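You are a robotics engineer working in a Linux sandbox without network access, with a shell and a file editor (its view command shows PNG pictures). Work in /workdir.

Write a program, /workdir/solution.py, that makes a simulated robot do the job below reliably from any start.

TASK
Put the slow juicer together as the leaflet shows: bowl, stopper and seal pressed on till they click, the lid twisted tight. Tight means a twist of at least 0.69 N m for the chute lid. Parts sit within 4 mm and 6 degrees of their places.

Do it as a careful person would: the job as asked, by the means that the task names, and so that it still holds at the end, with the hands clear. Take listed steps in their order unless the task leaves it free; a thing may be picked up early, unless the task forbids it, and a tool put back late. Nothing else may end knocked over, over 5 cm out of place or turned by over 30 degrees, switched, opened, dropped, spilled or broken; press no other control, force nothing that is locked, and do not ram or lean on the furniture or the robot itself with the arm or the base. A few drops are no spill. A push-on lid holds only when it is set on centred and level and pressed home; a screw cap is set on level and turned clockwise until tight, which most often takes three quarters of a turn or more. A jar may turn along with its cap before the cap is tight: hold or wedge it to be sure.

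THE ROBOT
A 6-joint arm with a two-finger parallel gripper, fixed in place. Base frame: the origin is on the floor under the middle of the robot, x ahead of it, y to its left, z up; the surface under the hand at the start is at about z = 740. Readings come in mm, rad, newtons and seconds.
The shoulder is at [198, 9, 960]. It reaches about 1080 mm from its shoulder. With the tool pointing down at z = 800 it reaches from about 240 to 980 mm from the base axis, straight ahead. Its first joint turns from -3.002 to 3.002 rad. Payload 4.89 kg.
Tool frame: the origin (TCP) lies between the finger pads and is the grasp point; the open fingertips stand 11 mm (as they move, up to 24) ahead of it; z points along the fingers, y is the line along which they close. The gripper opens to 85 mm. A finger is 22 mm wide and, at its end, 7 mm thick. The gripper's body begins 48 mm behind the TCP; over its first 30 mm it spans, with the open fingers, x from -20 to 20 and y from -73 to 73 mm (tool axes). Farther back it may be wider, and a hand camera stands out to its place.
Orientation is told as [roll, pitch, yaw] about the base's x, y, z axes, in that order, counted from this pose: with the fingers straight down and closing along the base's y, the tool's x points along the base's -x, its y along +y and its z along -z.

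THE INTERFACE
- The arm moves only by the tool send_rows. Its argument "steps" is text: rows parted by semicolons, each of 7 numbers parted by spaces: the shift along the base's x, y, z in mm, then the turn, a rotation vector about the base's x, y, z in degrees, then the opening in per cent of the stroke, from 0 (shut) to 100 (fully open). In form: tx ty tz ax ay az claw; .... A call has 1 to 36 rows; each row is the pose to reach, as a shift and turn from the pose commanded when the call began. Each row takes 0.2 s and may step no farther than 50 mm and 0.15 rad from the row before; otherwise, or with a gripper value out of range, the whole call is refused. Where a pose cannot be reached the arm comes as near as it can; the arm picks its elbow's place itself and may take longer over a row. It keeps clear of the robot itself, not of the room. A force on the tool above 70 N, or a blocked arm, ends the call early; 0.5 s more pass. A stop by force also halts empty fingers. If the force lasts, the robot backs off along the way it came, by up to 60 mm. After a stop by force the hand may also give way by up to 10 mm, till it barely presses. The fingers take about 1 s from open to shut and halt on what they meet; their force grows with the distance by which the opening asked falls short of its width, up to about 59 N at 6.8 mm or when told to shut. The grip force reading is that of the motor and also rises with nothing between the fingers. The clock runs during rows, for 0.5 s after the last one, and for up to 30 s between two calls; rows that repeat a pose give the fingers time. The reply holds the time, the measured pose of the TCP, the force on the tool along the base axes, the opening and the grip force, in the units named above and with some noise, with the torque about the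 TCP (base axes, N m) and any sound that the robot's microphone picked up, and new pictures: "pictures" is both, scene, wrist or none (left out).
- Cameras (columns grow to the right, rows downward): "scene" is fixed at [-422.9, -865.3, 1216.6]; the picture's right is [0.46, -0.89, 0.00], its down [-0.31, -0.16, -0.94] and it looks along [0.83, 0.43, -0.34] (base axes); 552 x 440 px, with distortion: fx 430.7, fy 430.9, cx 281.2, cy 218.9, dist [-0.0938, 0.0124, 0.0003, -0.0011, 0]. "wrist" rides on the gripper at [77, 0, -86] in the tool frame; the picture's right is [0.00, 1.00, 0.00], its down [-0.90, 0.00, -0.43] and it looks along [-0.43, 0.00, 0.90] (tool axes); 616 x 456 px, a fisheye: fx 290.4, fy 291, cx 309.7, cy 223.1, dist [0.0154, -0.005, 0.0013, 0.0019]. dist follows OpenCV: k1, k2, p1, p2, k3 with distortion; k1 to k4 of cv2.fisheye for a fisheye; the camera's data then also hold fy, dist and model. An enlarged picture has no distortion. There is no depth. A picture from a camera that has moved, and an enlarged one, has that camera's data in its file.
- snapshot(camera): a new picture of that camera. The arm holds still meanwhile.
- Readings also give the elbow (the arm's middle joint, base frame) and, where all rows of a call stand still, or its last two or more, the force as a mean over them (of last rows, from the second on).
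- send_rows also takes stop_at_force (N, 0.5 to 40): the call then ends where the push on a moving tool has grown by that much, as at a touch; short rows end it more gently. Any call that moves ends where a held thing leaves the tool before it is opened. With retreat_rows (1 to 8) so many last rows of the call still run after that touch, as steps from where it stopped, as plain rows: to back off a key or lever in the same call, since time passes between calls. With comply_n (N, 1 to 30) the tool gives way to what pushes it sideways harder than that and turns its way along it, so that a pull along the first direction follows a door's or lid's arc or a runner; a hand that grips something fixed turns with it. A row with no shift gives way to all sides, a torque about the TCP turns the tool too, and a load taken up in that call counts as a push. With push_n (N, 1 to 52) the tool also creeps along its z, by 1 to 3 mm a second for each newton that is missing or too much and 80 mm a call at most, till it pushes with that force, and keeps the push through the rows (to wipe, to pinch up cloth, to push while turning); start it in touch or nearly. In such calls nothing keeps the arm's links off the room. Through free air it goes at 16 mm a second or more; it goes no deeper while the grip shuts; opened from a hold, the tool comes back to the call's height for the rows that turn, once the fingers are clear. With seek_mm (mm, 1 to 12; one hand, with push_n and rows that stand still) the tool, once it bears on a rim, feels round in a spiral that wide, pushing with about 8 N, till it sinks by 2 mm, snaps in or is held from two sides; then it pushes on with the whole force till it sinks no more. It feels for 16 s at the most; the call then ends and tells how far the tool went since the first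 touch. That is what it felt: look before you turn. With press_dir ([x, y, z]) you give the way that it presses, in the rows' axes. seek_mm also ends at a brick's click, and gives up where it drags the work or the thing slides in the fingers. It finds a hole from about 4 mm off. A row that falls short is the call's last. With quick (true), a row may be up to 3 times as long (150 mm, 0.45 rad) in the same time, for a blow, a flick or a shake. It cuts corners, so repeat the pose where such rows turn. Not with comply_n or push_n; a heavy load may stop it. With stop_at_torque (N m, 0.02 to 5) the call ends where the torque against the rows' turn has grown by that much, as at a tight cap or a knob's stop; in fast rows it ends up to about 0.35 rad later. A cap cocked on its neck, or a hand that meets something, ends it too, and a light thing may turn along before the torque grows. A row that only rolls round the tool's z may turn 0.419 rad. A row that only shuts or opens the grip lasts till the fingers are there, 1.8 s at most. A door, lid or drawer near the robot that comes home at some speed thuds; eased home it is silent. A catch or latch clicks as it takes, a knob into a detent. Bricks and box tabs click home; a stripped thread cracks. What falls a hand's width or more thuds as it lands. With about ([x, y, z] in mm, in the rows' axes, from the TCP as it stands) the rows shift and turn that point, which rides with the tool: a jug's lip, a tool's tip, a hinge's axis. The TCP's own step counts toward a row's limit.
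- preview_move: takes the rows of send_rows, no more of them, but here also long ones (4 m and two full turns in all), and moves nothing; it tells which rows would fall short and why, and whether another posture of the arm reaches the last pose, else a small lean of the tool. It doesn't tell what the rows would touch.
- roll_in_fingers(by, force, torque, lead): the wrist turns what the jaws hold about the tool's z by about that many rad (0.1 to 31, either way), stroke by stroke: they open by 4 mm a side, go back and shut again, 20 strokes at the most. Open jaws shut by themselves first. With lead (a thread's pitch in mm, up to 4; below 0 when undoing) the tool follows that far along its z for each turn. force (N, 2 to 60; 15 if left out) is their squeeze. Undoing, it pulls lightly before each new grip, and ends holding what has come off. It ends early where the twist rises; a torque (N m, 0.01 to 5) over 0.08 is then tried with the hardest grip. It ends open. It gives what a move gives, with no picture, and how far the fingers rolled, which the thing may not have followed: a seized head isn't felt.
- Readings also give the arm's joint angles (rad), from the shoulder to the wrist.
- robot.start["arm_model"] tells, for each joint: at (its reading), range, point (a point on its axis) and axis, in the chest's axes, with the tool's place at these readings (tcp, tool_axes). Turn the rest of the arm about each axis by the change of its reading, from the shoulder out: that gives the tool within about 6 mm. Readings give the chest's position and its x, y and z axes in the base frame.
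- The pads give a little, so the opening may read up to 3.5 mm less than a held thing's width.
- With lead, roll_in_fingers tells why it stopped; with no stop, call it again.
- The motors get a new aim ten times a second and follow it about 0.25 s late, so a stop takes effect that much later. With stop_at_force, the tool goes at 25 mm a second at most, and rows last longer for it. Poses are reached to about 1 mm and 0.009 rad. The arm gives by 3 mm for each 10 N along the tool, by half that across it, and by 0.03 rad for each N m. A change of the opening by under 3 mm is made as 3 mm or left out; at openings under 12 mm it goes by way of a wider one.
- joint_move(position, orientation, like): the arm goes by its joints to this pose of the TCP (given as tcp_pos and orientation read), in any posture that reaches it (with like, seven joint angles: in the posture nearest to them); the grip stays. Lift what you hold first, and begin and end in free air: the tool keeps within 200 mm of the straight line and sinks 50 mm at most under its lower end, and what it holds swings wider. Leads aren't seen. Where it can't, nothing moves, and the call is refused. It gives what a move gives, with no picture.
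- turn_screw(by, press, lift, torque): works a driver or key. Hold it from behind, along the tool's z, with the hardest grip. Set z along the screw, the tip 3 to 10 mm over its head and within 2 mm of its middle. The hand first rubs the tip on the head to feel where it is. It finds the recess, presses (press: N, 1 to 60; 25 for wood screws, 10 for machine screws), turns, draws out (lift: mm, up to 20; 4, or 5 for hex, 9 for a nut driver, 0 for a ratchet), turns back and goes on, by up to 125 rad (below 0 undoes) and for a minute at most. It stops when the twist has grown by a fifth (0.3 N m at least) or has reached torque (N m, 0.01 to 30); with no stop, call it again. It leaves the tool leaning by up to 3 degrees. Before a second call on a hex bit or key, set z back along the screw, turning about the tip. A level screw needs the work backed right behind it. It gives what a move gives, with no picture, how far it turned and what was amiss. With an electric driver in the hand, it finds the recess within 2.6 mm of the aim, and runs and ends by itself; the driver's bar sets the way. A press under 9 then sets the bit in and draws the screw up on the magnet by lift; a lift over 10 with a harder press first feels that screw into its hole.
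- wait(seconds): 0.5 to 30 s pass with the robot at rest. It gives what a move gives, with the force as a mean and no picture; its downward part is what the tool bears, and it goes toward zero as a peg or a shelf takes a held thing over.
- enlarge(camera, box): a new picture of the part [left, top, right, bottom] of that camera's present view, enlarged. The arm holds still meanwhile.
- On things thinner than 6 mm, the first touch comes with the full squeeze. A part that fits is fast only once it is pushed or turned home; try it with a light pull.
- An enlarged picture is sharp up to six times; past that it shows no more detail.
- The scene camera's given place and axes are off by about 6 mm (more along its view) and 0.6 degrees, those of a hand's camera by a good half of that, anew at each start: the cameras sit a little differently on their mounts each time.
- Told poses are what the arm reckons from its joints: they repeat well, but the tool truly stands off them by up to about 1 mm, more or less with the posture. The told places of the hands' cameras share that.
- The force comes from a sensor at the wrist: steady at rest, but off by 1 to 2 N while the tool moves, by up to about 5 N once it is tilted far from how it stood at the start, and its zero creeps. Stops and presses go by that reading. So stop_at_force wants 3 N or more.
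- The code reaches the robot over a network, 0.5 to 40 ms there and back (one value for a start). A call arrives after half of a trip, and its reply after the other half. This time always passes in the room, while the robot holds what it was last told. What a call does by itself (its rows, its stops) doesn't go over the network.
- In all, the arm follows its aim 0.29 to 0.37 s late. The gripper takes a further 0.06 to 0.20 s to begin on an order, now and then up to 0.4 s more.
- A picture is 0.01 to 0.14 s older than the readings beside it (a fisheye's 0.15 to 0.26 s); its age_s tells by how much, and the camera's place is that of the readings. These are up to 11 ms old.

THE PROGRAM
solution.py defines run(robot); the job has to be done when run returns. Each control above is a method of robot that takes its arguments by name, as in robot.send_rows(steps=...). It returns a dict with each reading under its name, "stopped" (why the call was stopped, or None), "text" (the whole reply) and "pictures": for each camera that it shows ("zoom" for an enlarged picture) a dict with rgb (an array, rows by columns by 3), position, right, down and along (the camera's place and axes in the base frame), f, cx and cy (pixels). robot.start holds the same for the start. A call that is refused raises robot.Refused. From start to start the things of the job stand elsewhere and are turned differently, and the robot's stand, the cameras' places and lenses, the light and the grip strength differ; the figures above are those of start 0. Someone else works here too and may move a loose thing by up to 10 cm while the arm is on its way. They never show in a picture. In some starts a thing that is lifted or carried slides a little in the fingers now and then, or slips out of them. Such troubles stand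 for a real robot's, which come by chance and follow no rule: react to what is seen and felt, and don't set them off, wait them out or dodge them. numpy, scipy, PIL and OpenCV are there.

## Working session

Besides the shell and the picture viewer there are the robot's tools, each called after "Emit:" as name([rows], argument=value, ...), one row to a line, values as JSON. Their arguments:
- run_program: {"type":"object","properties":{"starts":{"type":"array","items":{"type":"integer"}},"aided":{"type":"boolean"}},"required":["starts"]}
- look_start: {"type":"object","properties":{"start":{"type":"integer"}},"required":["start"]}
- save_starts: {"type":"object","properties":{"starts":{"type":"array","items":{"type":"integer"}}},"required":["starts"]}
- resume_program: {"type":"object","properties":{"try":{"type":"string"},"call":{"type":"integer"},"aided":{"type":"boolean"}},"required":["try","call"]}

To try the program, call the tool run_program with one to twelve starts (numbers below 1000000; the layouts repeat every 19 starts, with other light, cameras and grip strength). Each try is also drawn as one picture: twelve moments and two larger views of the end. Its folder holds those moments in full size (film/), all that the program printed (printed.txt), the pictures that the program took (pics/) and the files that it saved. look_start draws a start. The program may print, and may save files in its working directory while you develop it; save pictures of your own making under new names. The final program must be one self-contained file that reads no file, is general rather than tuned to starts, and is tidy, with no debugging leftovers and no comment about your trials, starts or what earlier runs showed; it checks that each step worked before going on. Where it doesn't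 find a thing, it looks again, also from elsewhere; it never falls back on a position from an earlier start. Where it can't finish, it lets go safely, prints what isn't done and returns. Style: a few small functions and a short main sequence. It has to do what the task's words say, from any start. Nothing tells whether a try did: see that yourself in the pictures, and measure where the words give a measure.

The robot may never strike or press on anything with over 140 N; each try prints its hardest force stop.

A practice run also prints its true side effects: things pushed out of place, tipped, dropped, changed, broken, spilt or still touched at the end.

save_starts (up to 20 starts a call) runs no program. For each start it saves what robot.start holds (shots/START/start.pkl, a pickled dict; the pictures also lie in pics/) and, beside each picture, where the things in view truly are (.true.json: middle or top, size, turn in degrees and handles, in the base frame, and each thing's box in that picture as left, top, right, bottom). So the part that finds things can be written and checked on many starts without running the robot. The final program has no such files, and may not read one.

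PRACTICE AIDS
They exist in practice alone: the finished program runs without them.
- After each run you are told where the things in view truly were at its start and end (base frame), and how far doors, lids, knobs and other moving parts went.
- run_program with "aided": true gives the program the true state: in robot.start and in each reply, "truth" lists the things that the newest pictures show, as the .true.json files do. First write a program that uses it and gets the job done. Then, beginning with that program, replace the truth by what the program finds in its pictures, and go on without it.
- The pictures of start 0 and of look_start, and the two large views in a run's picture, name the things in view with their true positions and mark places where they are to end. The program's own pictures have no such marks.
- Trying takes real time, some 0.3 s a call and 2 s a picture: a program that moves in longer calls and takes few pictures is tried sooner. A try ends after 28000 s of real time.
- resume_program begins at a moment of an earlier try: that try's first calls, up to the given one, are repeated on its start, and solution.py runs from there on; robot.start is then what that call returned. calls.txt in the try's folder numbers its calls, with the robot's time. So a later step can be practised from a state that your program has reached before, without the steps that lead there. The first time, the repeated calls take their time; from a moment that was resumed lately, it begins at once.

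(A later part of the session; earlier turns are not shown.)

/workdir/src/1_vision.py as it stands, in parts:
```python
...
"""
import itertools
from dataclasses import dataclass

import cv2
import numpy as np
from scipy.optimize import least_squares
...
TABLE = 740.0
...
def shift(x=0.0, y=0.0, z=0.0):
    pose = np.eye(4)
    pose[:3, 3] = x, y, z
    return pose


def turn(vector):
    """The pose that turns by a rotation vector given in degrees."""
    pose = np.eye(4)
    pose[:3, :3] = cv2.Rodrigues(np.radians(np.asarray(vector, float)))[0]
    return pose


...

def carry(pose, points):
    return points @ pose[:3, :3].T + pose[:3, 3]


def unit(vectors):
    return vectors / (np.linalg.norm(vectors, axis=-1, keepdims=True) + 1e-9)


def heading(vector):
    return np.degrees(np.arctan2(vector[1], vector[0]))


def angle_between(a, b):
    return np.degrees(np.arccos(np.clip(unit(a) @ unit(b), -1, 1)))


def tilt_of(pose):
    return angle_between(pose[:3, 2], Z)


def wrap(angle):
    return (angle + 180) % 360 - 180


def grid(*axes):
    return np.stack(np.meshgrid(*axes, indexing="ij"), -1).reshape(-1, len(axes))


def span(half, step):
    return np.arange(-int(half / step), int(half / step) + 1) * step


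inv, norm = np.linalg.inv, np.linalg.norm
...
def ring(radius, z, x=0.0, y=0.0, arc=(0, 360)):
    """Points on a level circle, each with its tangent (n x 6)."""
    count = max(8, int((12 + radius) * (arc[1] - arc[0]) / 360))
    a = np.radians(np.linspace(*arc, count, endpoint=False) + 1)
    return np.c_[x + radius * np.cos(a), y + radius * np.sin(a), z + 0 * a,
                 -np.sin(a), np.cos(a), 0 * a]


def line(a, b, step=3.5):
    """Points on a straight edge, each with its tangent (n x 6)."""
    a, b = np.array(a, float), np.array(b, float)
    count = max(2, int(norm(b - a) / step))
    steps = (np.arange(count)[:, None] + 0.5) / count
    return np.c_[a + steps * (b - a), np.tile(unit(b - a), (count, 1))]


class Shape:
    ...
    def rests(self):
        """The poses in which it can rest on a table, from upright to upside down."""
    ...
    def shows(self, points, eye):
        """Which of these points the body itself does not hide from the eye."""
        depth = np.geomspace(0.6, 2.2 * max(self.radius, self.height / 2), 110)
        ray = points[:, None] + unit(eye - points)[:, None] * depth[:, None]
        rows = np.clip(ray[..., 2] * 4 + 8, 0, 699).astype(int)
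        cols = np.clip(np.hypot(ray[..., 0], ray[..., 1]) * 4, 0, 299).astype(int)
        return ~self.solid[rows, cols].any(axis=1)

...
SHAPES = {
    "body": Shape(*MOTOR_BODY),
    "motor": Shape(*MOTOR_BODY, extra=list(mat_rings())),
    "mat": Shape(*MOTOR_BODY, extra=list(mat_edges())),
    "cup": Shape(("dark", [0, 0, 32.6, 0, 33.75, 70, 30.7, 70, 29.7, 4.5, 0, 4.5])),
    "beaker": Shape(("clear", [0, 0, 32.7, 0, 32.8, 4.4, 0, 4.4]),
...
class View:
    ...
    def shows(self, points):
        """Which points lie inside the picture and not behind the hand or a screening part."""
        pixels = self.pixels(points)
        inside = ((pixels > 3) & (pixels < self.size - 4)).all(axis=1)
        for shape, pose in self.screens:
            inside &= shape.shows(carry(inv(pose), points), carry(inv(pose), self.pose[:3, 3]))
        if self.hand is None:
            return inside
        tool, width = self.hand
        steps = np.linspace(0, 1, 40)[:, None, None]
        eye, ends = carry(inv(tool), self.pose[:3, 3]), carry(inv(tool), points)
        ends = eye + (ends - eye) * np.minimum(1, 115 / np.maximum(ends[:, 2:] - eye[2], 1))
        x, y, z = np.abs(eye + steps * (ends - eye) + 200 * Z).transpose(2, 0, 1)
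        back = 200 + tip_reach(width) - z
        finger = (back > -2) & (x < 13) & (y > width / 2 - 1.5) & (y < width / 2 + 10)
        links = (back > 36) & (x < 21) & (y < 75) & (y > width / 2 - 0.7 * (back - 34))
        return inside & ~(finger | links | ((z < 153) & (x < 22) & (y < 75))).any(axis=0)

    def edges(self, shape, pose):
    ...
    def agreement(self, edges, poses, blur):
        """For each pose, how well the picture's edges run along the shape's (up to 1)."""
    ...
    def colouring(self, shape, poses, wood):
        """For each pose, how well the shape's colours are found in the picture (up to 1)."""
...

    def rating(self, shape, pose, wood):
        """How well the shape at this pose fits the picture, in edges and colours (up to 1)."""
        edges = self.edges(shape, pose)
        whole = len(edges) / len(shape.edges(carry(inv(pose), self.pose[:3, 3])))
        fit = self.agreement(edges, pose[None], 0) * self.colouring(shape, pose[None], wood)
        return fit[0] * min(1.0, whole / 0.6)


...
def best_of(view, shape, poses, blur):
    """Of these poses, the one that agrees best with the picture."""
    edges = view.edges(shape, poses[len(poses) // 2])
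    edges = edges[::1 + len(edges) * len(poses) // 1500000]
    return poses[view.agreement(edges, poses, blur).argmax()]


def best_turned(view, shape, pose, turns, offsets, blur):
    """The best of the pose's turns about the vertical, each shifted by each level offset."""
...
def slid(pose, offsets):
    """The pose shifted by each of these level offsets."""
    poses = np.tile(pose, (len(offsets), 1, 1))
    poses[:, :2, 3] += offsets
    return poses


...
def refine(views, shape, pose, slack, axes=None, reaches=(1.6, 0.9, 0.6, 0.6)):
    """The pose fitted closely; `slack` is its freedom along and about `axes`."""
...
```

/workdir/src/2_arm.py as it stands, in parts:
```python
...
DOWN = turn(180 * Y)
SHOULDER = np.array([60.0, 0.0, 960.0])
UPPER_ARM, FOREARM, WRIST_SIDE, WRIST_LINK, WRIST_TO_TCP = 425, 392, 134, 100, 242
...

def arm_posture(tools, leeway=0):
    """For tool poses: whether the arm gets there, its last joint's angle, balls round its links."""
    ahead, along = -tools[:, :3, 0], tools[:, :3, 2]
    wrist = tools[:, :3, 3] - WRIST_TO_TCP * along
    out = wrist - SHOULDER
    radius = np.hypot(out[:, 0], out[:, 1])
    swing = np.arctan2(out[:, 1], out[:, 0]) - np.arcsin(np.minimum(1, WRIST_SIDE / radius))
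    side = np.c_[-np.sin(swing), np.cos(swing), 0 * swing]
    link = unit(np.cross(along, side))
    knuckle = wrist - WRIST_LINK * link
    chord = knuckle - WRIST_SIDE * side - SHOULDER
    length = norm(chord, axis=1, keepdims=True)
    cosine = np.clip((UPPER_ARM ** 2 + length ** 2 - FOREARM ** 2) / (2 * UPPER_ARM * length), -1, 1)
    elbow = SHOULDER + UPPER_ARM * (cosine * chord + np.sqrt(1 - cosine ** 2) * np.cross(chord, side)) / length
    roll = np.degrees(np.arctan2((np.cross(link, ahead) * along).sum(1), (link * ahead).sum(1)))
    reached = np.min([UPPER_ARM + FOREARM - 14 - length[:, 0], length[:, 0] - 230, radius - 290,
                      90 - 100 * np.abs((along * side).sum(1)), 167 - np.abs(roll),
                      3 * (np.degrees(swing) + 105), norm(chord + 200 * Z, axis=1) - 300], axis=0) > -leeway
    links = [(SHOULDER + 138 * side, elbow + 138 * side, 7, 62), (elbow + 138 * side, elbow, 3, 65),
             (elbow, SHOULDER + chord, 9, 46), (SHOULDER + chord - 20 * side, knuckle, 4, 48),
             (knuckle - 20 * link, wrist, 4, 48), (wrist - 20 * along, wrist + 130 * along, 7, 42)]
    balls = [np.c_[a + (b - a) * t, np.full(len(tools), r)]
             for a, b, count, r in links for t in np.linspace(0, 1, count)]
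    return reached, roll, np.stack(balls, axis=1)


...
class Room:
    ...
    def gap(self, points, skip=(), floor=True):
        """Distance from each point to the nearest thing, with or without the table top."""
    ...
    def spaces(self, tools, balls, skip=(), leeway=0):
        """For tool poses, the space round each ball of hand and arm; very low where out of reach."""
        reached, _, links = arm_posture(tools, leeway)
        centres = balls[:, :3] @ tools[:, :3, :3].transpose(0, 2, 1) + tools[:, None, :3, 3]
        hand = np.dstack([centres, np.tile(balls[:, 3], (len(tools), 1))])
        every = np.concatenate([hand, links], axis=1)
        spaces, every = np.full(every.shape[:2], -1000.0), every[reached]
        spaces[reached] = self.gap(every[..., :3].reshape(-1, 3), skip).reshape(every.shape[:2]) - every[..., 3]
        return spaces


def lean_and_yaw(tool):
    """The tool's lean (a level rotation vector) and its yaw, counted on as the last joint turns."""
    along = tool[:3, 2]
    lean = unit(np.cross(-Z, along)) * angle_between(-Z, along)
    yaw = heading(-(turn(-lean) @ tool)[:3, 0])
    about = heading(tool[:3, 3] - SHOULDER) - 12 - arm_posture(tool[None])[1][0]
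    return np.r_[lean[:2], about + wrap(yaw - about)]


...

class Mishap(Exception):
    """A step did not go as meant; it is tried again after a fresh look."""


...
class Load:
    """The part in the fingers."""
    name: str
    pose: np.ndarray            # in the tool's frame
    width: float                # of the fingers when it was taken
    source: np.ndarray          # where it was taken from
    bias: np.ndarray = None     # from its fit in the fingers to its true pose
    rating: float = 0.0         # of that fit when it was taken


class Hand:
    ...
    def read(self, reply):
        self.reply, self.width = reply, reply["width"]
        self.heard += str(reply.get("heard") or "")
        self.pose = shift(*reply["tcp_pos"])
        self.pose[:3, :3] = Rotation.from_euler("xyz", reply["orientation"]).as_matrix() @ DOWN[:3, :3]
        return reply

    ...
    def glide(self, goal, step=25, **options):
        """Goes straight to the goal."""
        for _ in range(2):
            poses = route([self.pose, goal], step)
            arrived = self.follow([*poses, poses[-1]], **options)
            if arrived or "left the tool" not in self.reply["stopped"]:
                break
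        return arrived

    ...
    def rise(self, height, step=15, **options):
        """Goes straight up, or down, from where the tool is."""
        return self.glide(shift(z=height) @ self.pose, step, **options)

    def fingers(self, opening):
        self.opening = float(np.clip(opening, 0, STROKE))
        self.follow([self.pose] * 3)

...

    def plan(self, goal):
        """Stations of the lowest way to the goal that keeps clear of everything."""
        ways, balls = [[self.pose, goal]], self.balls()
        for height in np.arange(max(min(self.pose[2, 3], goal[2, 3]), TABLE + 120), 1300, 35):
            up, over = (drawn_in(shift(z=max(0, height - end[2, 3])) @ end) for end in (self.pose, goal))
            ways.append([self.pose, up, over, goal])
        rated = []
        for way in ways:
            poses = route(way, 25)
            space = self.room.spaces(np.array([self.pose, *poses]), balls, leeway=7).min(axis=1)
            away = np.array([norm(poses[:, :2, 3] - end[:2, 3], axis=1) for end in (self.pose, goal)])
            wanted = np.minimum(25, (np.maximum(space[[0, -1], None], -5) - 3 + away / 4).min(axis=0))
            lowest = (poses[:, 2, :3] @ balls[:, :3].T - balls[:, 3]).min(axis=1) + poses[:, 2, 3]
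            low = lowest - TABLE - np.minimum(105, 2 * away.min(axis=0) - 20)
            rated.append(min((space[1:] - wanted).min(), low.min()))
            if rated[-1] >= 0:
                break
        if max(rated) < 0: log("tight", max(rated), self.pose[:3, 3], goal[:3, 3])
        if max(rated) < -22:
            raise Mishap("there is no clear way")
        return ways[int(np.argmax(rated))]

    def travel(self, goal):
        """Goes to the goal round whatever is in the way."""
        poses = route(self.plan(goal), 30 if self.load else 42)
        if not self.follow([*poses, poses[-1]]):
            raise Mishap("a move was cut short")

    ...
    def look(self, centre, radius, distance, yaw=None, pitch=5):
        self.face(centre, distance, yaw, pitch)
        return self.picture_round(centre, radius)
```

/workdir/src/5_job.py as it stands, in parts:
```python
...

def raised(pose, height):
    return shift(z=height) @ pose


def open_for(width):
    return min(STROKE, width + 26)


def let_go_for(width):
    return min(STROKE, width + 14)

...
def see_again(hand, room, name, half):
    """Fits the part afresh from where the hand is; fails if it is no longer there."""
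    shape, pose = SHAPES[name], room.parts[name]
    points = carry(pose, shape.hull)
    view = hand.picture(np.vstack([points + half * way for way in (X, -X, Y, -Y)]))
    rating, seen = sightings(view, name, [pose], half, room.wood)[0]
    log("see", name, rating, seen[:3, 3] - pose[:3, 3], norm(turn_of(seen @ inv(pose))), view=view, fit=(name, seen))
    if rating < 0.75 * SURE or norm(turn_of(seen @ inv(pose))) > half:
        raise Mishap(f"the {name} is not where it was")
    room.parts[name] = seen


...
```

```bash
cd /workdir; mkdir -p old; cp -r src old/src_048; python3 - <<'E'
p='src/1_vision.py'; s=open(p).read()
def rep(a,b,n=1):
    global s
    assert s.count(a)>=1,a
    s=s.replace(a,b)
rep('import itertools\nfrom dataclasses import dataclass\n','import itertools\nfrom collections import namedtuple\nfrom contextlib import suppress\nfrom dataclasses import dataclass\n')
rep('count = max(8, int((12 + radius) * (arc[1] - arc[0]) / 360))','count = max(8, int((20 + radius) * (arc[1] - arc[0]) / 360))')
rep('def line(a, b, step=3.5):','def line(a, b, step=3.0):')
rep('''        finger = (back > -2) & (x < 13) & (y > width / 2 - 1.5) & (y < width / 2 + 10)
        links = (back > 36) & (x < 21) & (y < 75) & (y > width / 2 - 0.7 * (back - 34))
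        return inside & ~(finger | links | ((z < 153) & (x < 22) & (y < 75))).any(axis=0)
''','''        outward = y - width / 2
        finger = (back > -2) & (x < 13) & (outward > -1) & (outward < 10 + 0.8 * back)
        links = (back > 36) & (x < 21) & (outward > -1) & (y < 75)
        return inside & ~(finger | links | ((z < 150) & (x < 22) & (y < 75))).any(axis=0)
''')
rep('''    """The pose shifted by each of these level offsets."""
    poses = np.tile(pose, (len(offsets), 1, 1))
    poses[:, :2, 3] += offsets''','''    """The pose shifted by each of these offsets, level ones or in space."""
    poses = np.tile(pose, (len(offsets), 1, 1))
    poses[:, :len(offsets[0]), 3] += offsets''')
rep('''def carry(pose, points):''','''def raised(pose, height):
    return shift(z=height) @ pose


def backed(tool, distance):
    """The tool's pose drawn back along its fingers."""
    return tool @ shift(z=-distance)


def carry(pose, points):''')
open(p,'w').write(s)

p='src/2_arm.py'; s=open(p).read()
rep('''def arm_posture(tools, leeway=0):
    """For tool poses: whether the arm gets there, its last joint's angle, balls round its links."""''','''def arm_posture(tools):
    """For tool poses: the margin to the arm's limits, its last joint's angle, balls round its links."""''')
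rep('''    reached = np.min([UPPER_ARM + FOREARM - 14 - length[:, 0], length[:, 0] - 230, radius - 290,
                      90 - 100 * np.abs((along * side).sum(1)), 167 - np.abs(roll),
                      3 * (np.degrees(swing) + 105), norm(chord + 200 * Z, axis=1) - 300], axis=0) > -leeway
''','''    margin = np.min([UPPER_ARM + FOREARM - 14 - length[:, 0], length[:, 0] - 230, radius - 290,
                     90 - 100 * np.abs((along * side).sum(1)), 167 - np.abs(roll),
                     3 * (np.degrees(swing) + 105), norm(chord + 200 * Z, axis=1) - 300], axis=0)
''')
rep('return reached, roll, np.stack','return margin, roll, np.stack')
rep('''        reached, _, links = arm_posture(tools, leeway)
''','''        margin, _, links = arm_posture(tools)
        reached = margin > -leeway
''')
a=s.index('def lean_and_yaw'); b=s.index('class Mishap')
s=s[:a]+'''def station(tool):
    """The tool's place, its lean (a level rotation vector) and its yaw, counted on as the last joint turns."""
    along = tool[:3, 2]
    lean = unit(np.cross(-Z, along)) * angle_between(-Z, along)
    yaw = heading(-(turn(-lean) @ tool)[:3, 0])
    about = heading(tool[:3, 3] - SHOULDER) - 12 - arm_posture(tool[None])[1][0]
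    return np.r_[tool[:3, 3], lean[:2], about + wrap(yaw - about)]


def leg_length(a, b):
    return max(norm(b[:3] - a[:3]), 6 * norm(b[3:] - a[3:]))


def route(stations, step):
    """Poses about `step` mm apart through the stations, eased at each of them."""
    poses = []
    for a, b in zip(stations, stations[1:]):
        for t in np.linspace(0, 1, int(1.4 * leg_length(a, b) / step) + 2)[1:]:
            at = a + (b - a) * (t - 0.4 * np.sin(2 * np.pi * t) / (2 * np.pi))
            poses.append(shift(*at[:3]) @ turn([*at[3:5], 0]) @ turn(at[5] * Z) @ DOWN)
    return np.array(poses)


def ways(start, goal):
    """Lists of stations from start to goal: the plain ways, then detours, the shortest first."""
    def length(way):
        return sum(map(leg_length, way, way[1:]))

    def lifted(end, height):
        return np.r_[end[:2], max(end[2], height), end[3:]]
    plain, detours, dice = [[start, goal]], [], np.random.default_rng(0)
    for height in np.arange(min(start[2], goal[2]) + 30, 1300, 30):
        up, over = lifted(start, height), lifted(goal, height)
        plain += [[start, up, over, goal]] + [[start, via, goal] for via in (up, over)]
    for _ in range(400):
        via = start + dice.random() * (goal - start) + dice.normal(0, [110, 110, 50, 5, 5, 0])
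        up, over = (lifted(end, end[2] + dice.exponential(50)) for end in (start, goal))
        detours.append([start, up, lifted(via, dice.uniform(900, 1250)), over, goal])
    return sorted(plain, key=length) + sorted(detours, key=length)


'''+s[b:]
rep('''    source: np.ndarray          # where it was taken from
    bias: np.ndarray = None     # from its fit in the fingers to its true pose
    rating: float = 0.0         # of that fit when it was taken
''','''    source: np.ndarray          # where it was taken from
    fit: np.ndarray = None      # of its outline to the last picture, in the tool's frame
    rating: float = 0.0         # of that fit when it was taken
''')
rep('poses = route([self.pose, goal], step)','poses = route([station(self.pose), station(goal)], step)')
rep('return self.glide(shift(z=height) @ self.pose, step, **options)','return self.glide(raised(self.pose, height), step, **options)')
a=s.index('    def plan(self'); b=s.index('    def travel')
s=s[:a]+'''    def clearance(self, way):
        """The least space that a way leaves, but for what is as tight at its two ends."""
        poses, balls = np.array([self.pose, *route(way, 25)]), self.balls()
        away = np.array([norm(poses[:, :2, 3] - end[:2], axis=1) for end in (way[0], way[-1])])
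        lowest = (poses[:, 2, :3] @ balls[:, :3].T - balls[:, 3]).min(axis=1) + poses[:, 2, 3] - TABLE
        if (lowest < np.minimum(25 if self.load else 105, 2 * away.min(axis=0) - 20)).any():
            return 0
        leeway = max(7, 3 - arm_posture(poses[:1])[0][0])
        space = self.room.spaces(poses, balls, leeway=leeway).min(axis=1)
        excused = (np.maximum(space[[0, -1], None], -5) - 3 + away / 4).min(axis=0)
        return space[space < excused].min(initial=99)

    def plan(self, goal):
        """Stations of a short way to the goal that keeps clear of everything."""
        rated = []
        for way in ways(station(self.pose), station(goal)):
            rated.append((self.clearance(way), way))
            if rated[-1][0] >= 25:
                break
        space, way = max(rated, key=lambda found: found[0])
        if len(rated) > 45: log("tight", space, len(rated), self.pose[:3, 3], goal[:3, 3])
        if space < 6:
            raise Mishap("there is no clear way")
        return way

'''+s[b:]
rep('poses = route(self.plan(goal), 30 if self.load else 42)','poses = route(self.plan(goal), 28 if self.load else 42)')
open(p,'w').write(s)
E
cat > src/4_parts.py <<'E'


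# ----------------------------------------------------------- finding the parts

# Where the fingers take a part: the height over its foot, the width that they close on, the radius
# of the wall that they pinch (0 if they take it across), and how much narrower they are told to go.
Hold = namedtuple("Hold", "height width wall squeeze", defaults=(0, 8))


@dataclass
class Part:
    """Where a part belongs on the motor, and how it is handled."""
    seat: tuple         # x and z of its foot in the motor's frame
    sink: float         # how far it goes down from first entering to its seat
    hold: Hold          # for putting it in; the height is that of the fingertips
    turning: list       # holds for turning it over
    key: float = 0      # it fits only at multiples of this turn
    press: tuple = ()   # height of the face and opening of the fingers that click it home
    play: float = 0     # how much too high it may stay until it is pressed or twisted home


CUP_HOLDS = Hold(44, 67, 0, 5), [Hold(40, 66.6, 0, 5), Hold(64, 3, 32.2)]
PARTS = {
    "cup": Part((-100.9, 9.2), 5, *CUP_HOLDS),
    "beaker": Part((100.9, 9.2), 5, *CUP_HOLDS),
    "sieve": Part((100.9, 65), 14, Hold(15.5, 69.8, 0, 5), [Hold(20, 69.6, 0, 5), Hold(25, 3, 33.3)]),
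    "bowl": Part((0, 115.1), 48, Hold(26, 3, 54.4), [Hold(42, 3, 54.4)], key=360, press=(6, 43), play=1),
    "stopper": Part((84.7, 126.6), 14, Hold(16, 21.8), [Hold(16.8, 21.8)], press=(28, 0), play=3),
    "seal": Part((0, 121.8), 42, Hold(4.2, 25.9, 0, 10), [Hold(1.5, 47.7, 0, 16), Hold(9, 25.9, 0, 10)],
                 press=(3, 32), play=34),
    "frame": Part((0, 122), 46, Hold(48.5, 5, 48.8), [Hold(56, 5, 48.8), Hold(3, 7.8, 47.5)]),
    "basket": Part((0, 122), 60, Hold(62, 3, 43.05), [Hold(12, 73), Hold(67, 3, 43.05)]),
    "auger": Part((0, 136), 58, Hold(46, 13.8), [Hold(20, 50, 0, 12), Hold(53, 13.8)], key=180),
    "lid": Part((0, 158), 36, Hold(68, 44), [Hold(66, 44), Hold(6, 3.4, 58.5)], play=2),
    "hopper": Part((0, 242.8), 12, Hold(35.5, 3, 44.1), [Hold(7, 52), Hold(40, 3, 44.1)]),
    "pusher": Part((0, 208.8), 50, Hold(75, 27.6), [Hold(36, 35.4), Hold(83, 27.6)]),
}
SURE = 0.4      # the rating from which a fit counts


def seat_of(room, name):
    x, z = PARTS[name].seat
    return room.motor @ shift(x, 0, z)


def middle(name, pose):
    return carry(pose, SHAPES[name].height / 2 * Z)


def peaks(view, shape, rest, half, count, wood):
    """The likeliest level shifts of this resting pose, by the picture's edges and colours."""
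    step = float(np.clip(half / 60, 1.5, 3))
    offsets = grid(span(half, step), span(half, step))
    scores = view.likeness(shape, slid(rest, offsets), step / 2, wood)
    for _ in range(count):
        best = offsets[scores.argmax()]
        scores[norm(offsets - best, axis=1) < 12] = -1
        yield slid(rest, best[None])[0]


def best_spin(views, shape, pose, half):
    """The pose turned about its own axis till the edges that tell its turn fit best."""
    keys = shape.rims[len(shape.round.rims):]

    def support(view, pose):
        eye = carry(inv(pose), view.pose[:3, 3])
        seen = keys[view.shows(carry(pose, keys[:, :3])) & shape.shows(keys[:, :3], eye)]
        return view.agreement(seen, pose[None], 0.6)[0] * len(seen)
    turns = span(half, 1.25) if len(keys) else [0]
    return max((pose @ turn(a * Z) for a in turns), key=lambda pose: sum(support(view, pose) for view in views))


def on_the_level(views, shape, pose):
    """Fits a resting part closely, leaving its height and tilt as they are."""
    return refine(views, shape, pose, [4, 4, 0, 0, 0, 2], shift(*pose[:3, 3]))


def pin_down(view, shape, pose, spin):
    """Fits a resting part that is known to within a few mm."""
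    pose = best_of(view, shape.round, slid(pose, grid(span(4, 0.8), span(4, 0.8))), 0.5)
    if abs(pose[2, 2]) < 0.9:
        pose = best_turned(view, shape.round, pose, span(12, 3), grid(span(6, 1), span(6, 1)), 0.7)
    return on_the_level([view], shape, best_spin([view], shape, pose, spin))


def sightings(view, name, rests, half, wood, spin=180):
    """Rated poses of the part round these resting poses, two for each way to rest, the best first."""
    shape, found = SHAPES[name], []
    for _, alike in itertools.groupby(rests, lambda rest: round(tilt_of(rest))):
        rough = [pose for rest in alike for pose in peaks(view, shape.round, rest, half, 1 if half < 30 else 4, wood)]
        rough.sort(key=lambda pose: -view.rating(shape.round, pose, wood))
        found += [pin_down(view, shape, pose, spin) for pose in rough[:2]]
    return sorted(((view.rating(shape, pose, wood), pose) for pose in found), key=lambda s: -s[0])


def taken(room, name, pose):
    """Whether another part is known to stand at this spot of the table."""
    return any(norm(middle(name, pose) - middle(other, at)) < 0.8 * SHAPES[other].radius
               for other, at in room.parts.items() if other != name and on_table(other, at))


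def on_table(name, pose):
    return carry(pose, SHAPES[name].hull)[:, 2].min() < TABLE + 4


def table_spots(room):
    return [room.motor @ shift(x, y) for x, y in
            ((260, -140), (260, 130), (0, 170), (-260, 160), (-260, -140), (0, -170))]


def survey(hand, room):
    """Looks over the table round the motor and notes where the parts stand."""
    views = [hand.look(carry(spot, 30 * Z), 200, 430) for spot in table_spots(room)]
    room.wood = np.median([view.tone[::9, ::9] ** 2 + 2 for view in views], axis=(0, 1, 2))
    found = []
    for name, (view, spot) in itertools.product(PARTS, zip(views, table_spots(room))):
        rest = spot @ SHAPES[name].rests()[-1 if name == "stopper" else 0]
        found += [(rating, name, pose) for rating, pose in sightings(view, name, [rest], 230, room.wood)]
    for rating, name, pose in sorted(found, key=lambda s: -s[0]):
        if rating > SURE and name not in room.parts and not taken(room, name, pose):
            room.parts[name] = pose
            log("survey", name, rating, middle(name, pose))


def all_rests(name, spot):
    """Every way in which the part can rest on the table at this spot."""
    return [shift(*spot[:2], TABLE) @ turn(yaw * Z) @ rest for rest in SHAPES[name].rests()
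            for yaw in (np.arange(0, 360, 15) if abs(rest[2, 2]) < 0.9 else [0])]


def two_views(hand, room, name, spot):
    """Slanted pictures from two sides of a spot where the part may be."""
    radius, views = SHAPES[name].radius, []
    for aside in (0, 80):
        yaw = heading(-hand.pose[:3, 0]) + np.copysign(aside, arm_posture(hand.pose[None])[1][0])
        views.append(hand.look(spot, 55 + radius, 170 + radius, yaw, -17))
        views[-1].screens = [(SHAPES[other], pose) for other, pose in room.parts.items()
                             if other != name and norm(pose[:2, 3] - spot[:2]) < 140]
    return views


def freely(views, shape, pose, reaches=(2.2, 1.5, 0.9, 0.6)):
    """Fits a part closely in all its freedoms."""
    return refine(views, shape, pose, [2, 2, 2, 2, 2, 1], pose @ shift(z=shape.height / 2), reaches)


def seat_fits(views, room, name, spot):
    """Poses of the part at its seat or on the way down to it."""
    shape, seat = SHAPES[name], seat_of(room, name)
    if norm(spot - middle(name, seat)) < 30:
        for height in np.arange(0, PARTS[name].sink, 4):
            yield freely(views, shape, raised(seat, height))


def table_fits(views, room, name, spot):
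    """Poses of the part resting on the table near this spot, or propped up a little."""
    for view in views if spot[2] < TABLE + 50 else ():
        for _, pose in sightings(view, name, all_rests(name, spot), 35, room.wood)[:4]:
            yield on_the_level(views, SHAPES[name], pose)
            yield freely(views, SHAPES[name], pose, (4, 3, 2, 1.2, 0.8, 0.6))


def tumbled_fits(views, room, name, spot):
    """Poses of the part at any height and angle near this spot."""
    shape = SHAPES[name]

    def best(centre, turns, offsets, blur):
        found = []
        for turned in turns:
            poses = slid(centre @ turned @ shift(z=-shape.height / 2), offsets)
            scores = np.min([view.likeness(shape.round, poses, blur, room.wood, False) for view in views], axis=0)
            found.append((scores.max(), poses[scores.argmax()]))
        return [pose for _, pose in sorted(found, key=lambda s: -s[0])]
    anyhow = [turn(yaw * Z) @ turn(tilt * Y) for tilt in range(0, 181, 15)
              for yaw in np.linspace(0, 360, 1 + int(23 * np.sin(np.radians(tilt))), endpoint=False)]
    slightly = [turn([*tilt, 0]) for tilt in grid(span(8, 4), span(8, 4))]
    for pose in best(shift(*spot), anyhow, grid(*[span(48, 6)] * 3), 2.5)[:16]:
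        pose = best(pose @ shift(z=shape.height / 2), slightly, grid(*[span(6, 1.5)] * 3), 1)[0]
        yield freely(views, shape, best_spin(views, shape, freely(views, shape.round, pose), 180))


def look_for(hand, room, name, spot):
    """Whether the part is seen near this spot, in whatever pose; notes that pose."""
    shape, views = SHAPES[name], two_views(hand, room, name, spot)
    room.parts.pop(name, None)
    for search in (seat_fits, table_fits, tumbled_fits):
        poses = [pose for pose in search(views, room, name, spot) if not taken(room, name, pose)]
        ratings = [np.mean([view.rating(shape, pose, room.wood) for view in views]) for pose in poses]
        if poses:
            best = np.argmax(ratings + 0.04 * np.array([is_resting(name, pose) for pose in poses]))
            log("look", name, search.__name__, np.sort(ratings)[::-1][:4], carry(inv(seat_of(room, name)), poses[best][:3, 3]), middle(name, poses[best]), tilt_of(poses[best]), view=views[0], fit=(name, poses[best]))
            log("look#", view=views[1], fit=(name, poses[best]))
            if ratings[best] > SURE:
                room.parts[name] = poses[best]
                break
    return name in room.parts


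def is_resting(name, pose):
    """Whether this is exactly one of the part's poses at rest on the table."""
    return any(np.allclose((raised(rest, TABLE) - pose)[2, 2:], 0, atol=0.01) for rest in SHAPES[name].rests())


def locate(hand, room, name):
    """Looks for the part where it was last seen, then all over the table, then on the juicer."""
    seat, level = middle(name, seat_of(room, name)), TABLE + SHAPES[name].height / 2
    last = [np.r_[middle(name, room.parts[name])[:2], level]] if name in room.parts else []
    near = [seat for spot in last if norm((spot - seat)[:2]) < 70]
    if any(look_for(hand, room, name, spot) for spot in near + [spot for spot in last if room.gap(spot[None]) > 5]):
        return
    for spot in last + [pose[:3, 3] for pose in table_spots(room)]:
        view = hand.look(np.r_[spot[:2], TABLE + 30], 200, 400)
        for rating, pose in sightings(view, name, all_rests(name, spot), 180, room.wood)[:2]:
            log("wide", name, rating, middle(name, pose), tilt_of(pose), view=view, fit=(name, pose))
            if (rating > 0.7 * SURE and not taken(room, name, pose)
                    and look_for(hand, room, name, middle(name, pose))):
                return
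    on_juicer = carry(room.motor, np.array([[0, 0, 150], [100, 0, 50], [-100, 0, 50]]))
    if not any(look_for(hand, room, name, spot) for spot in [seat, *on_juicer]):
        raise Mishap(f"the {name} is not found")
E
python3 - <<'E'
p='/workdir/src/1_vision.py'; s=open(p).read()
s=s.replace('''    def rating(self, shape, pose, wood):''','''    def likeness(self, shape, poses, blur, wood):
        """A quick rating of many poses that differ only by shifts."""
        edges = shape.edges(carry(inv(poses[len(poses) // 2]), self.pose[:3, 3]))
        return self.agreement(edges[::1 + len(edges) // 110], poses, blur) * self.colouring(shape, poses, wood)

    def rating(self, shape, pose, wood):''')
open(p,'w').write(s)
p='/workdir/src/4_parts.py'; s=open(p).read()
s=s.replace(', room.wood, False)',', room.wood)')
open(p,'w').write(s)
E
```

```text
(no output)
```

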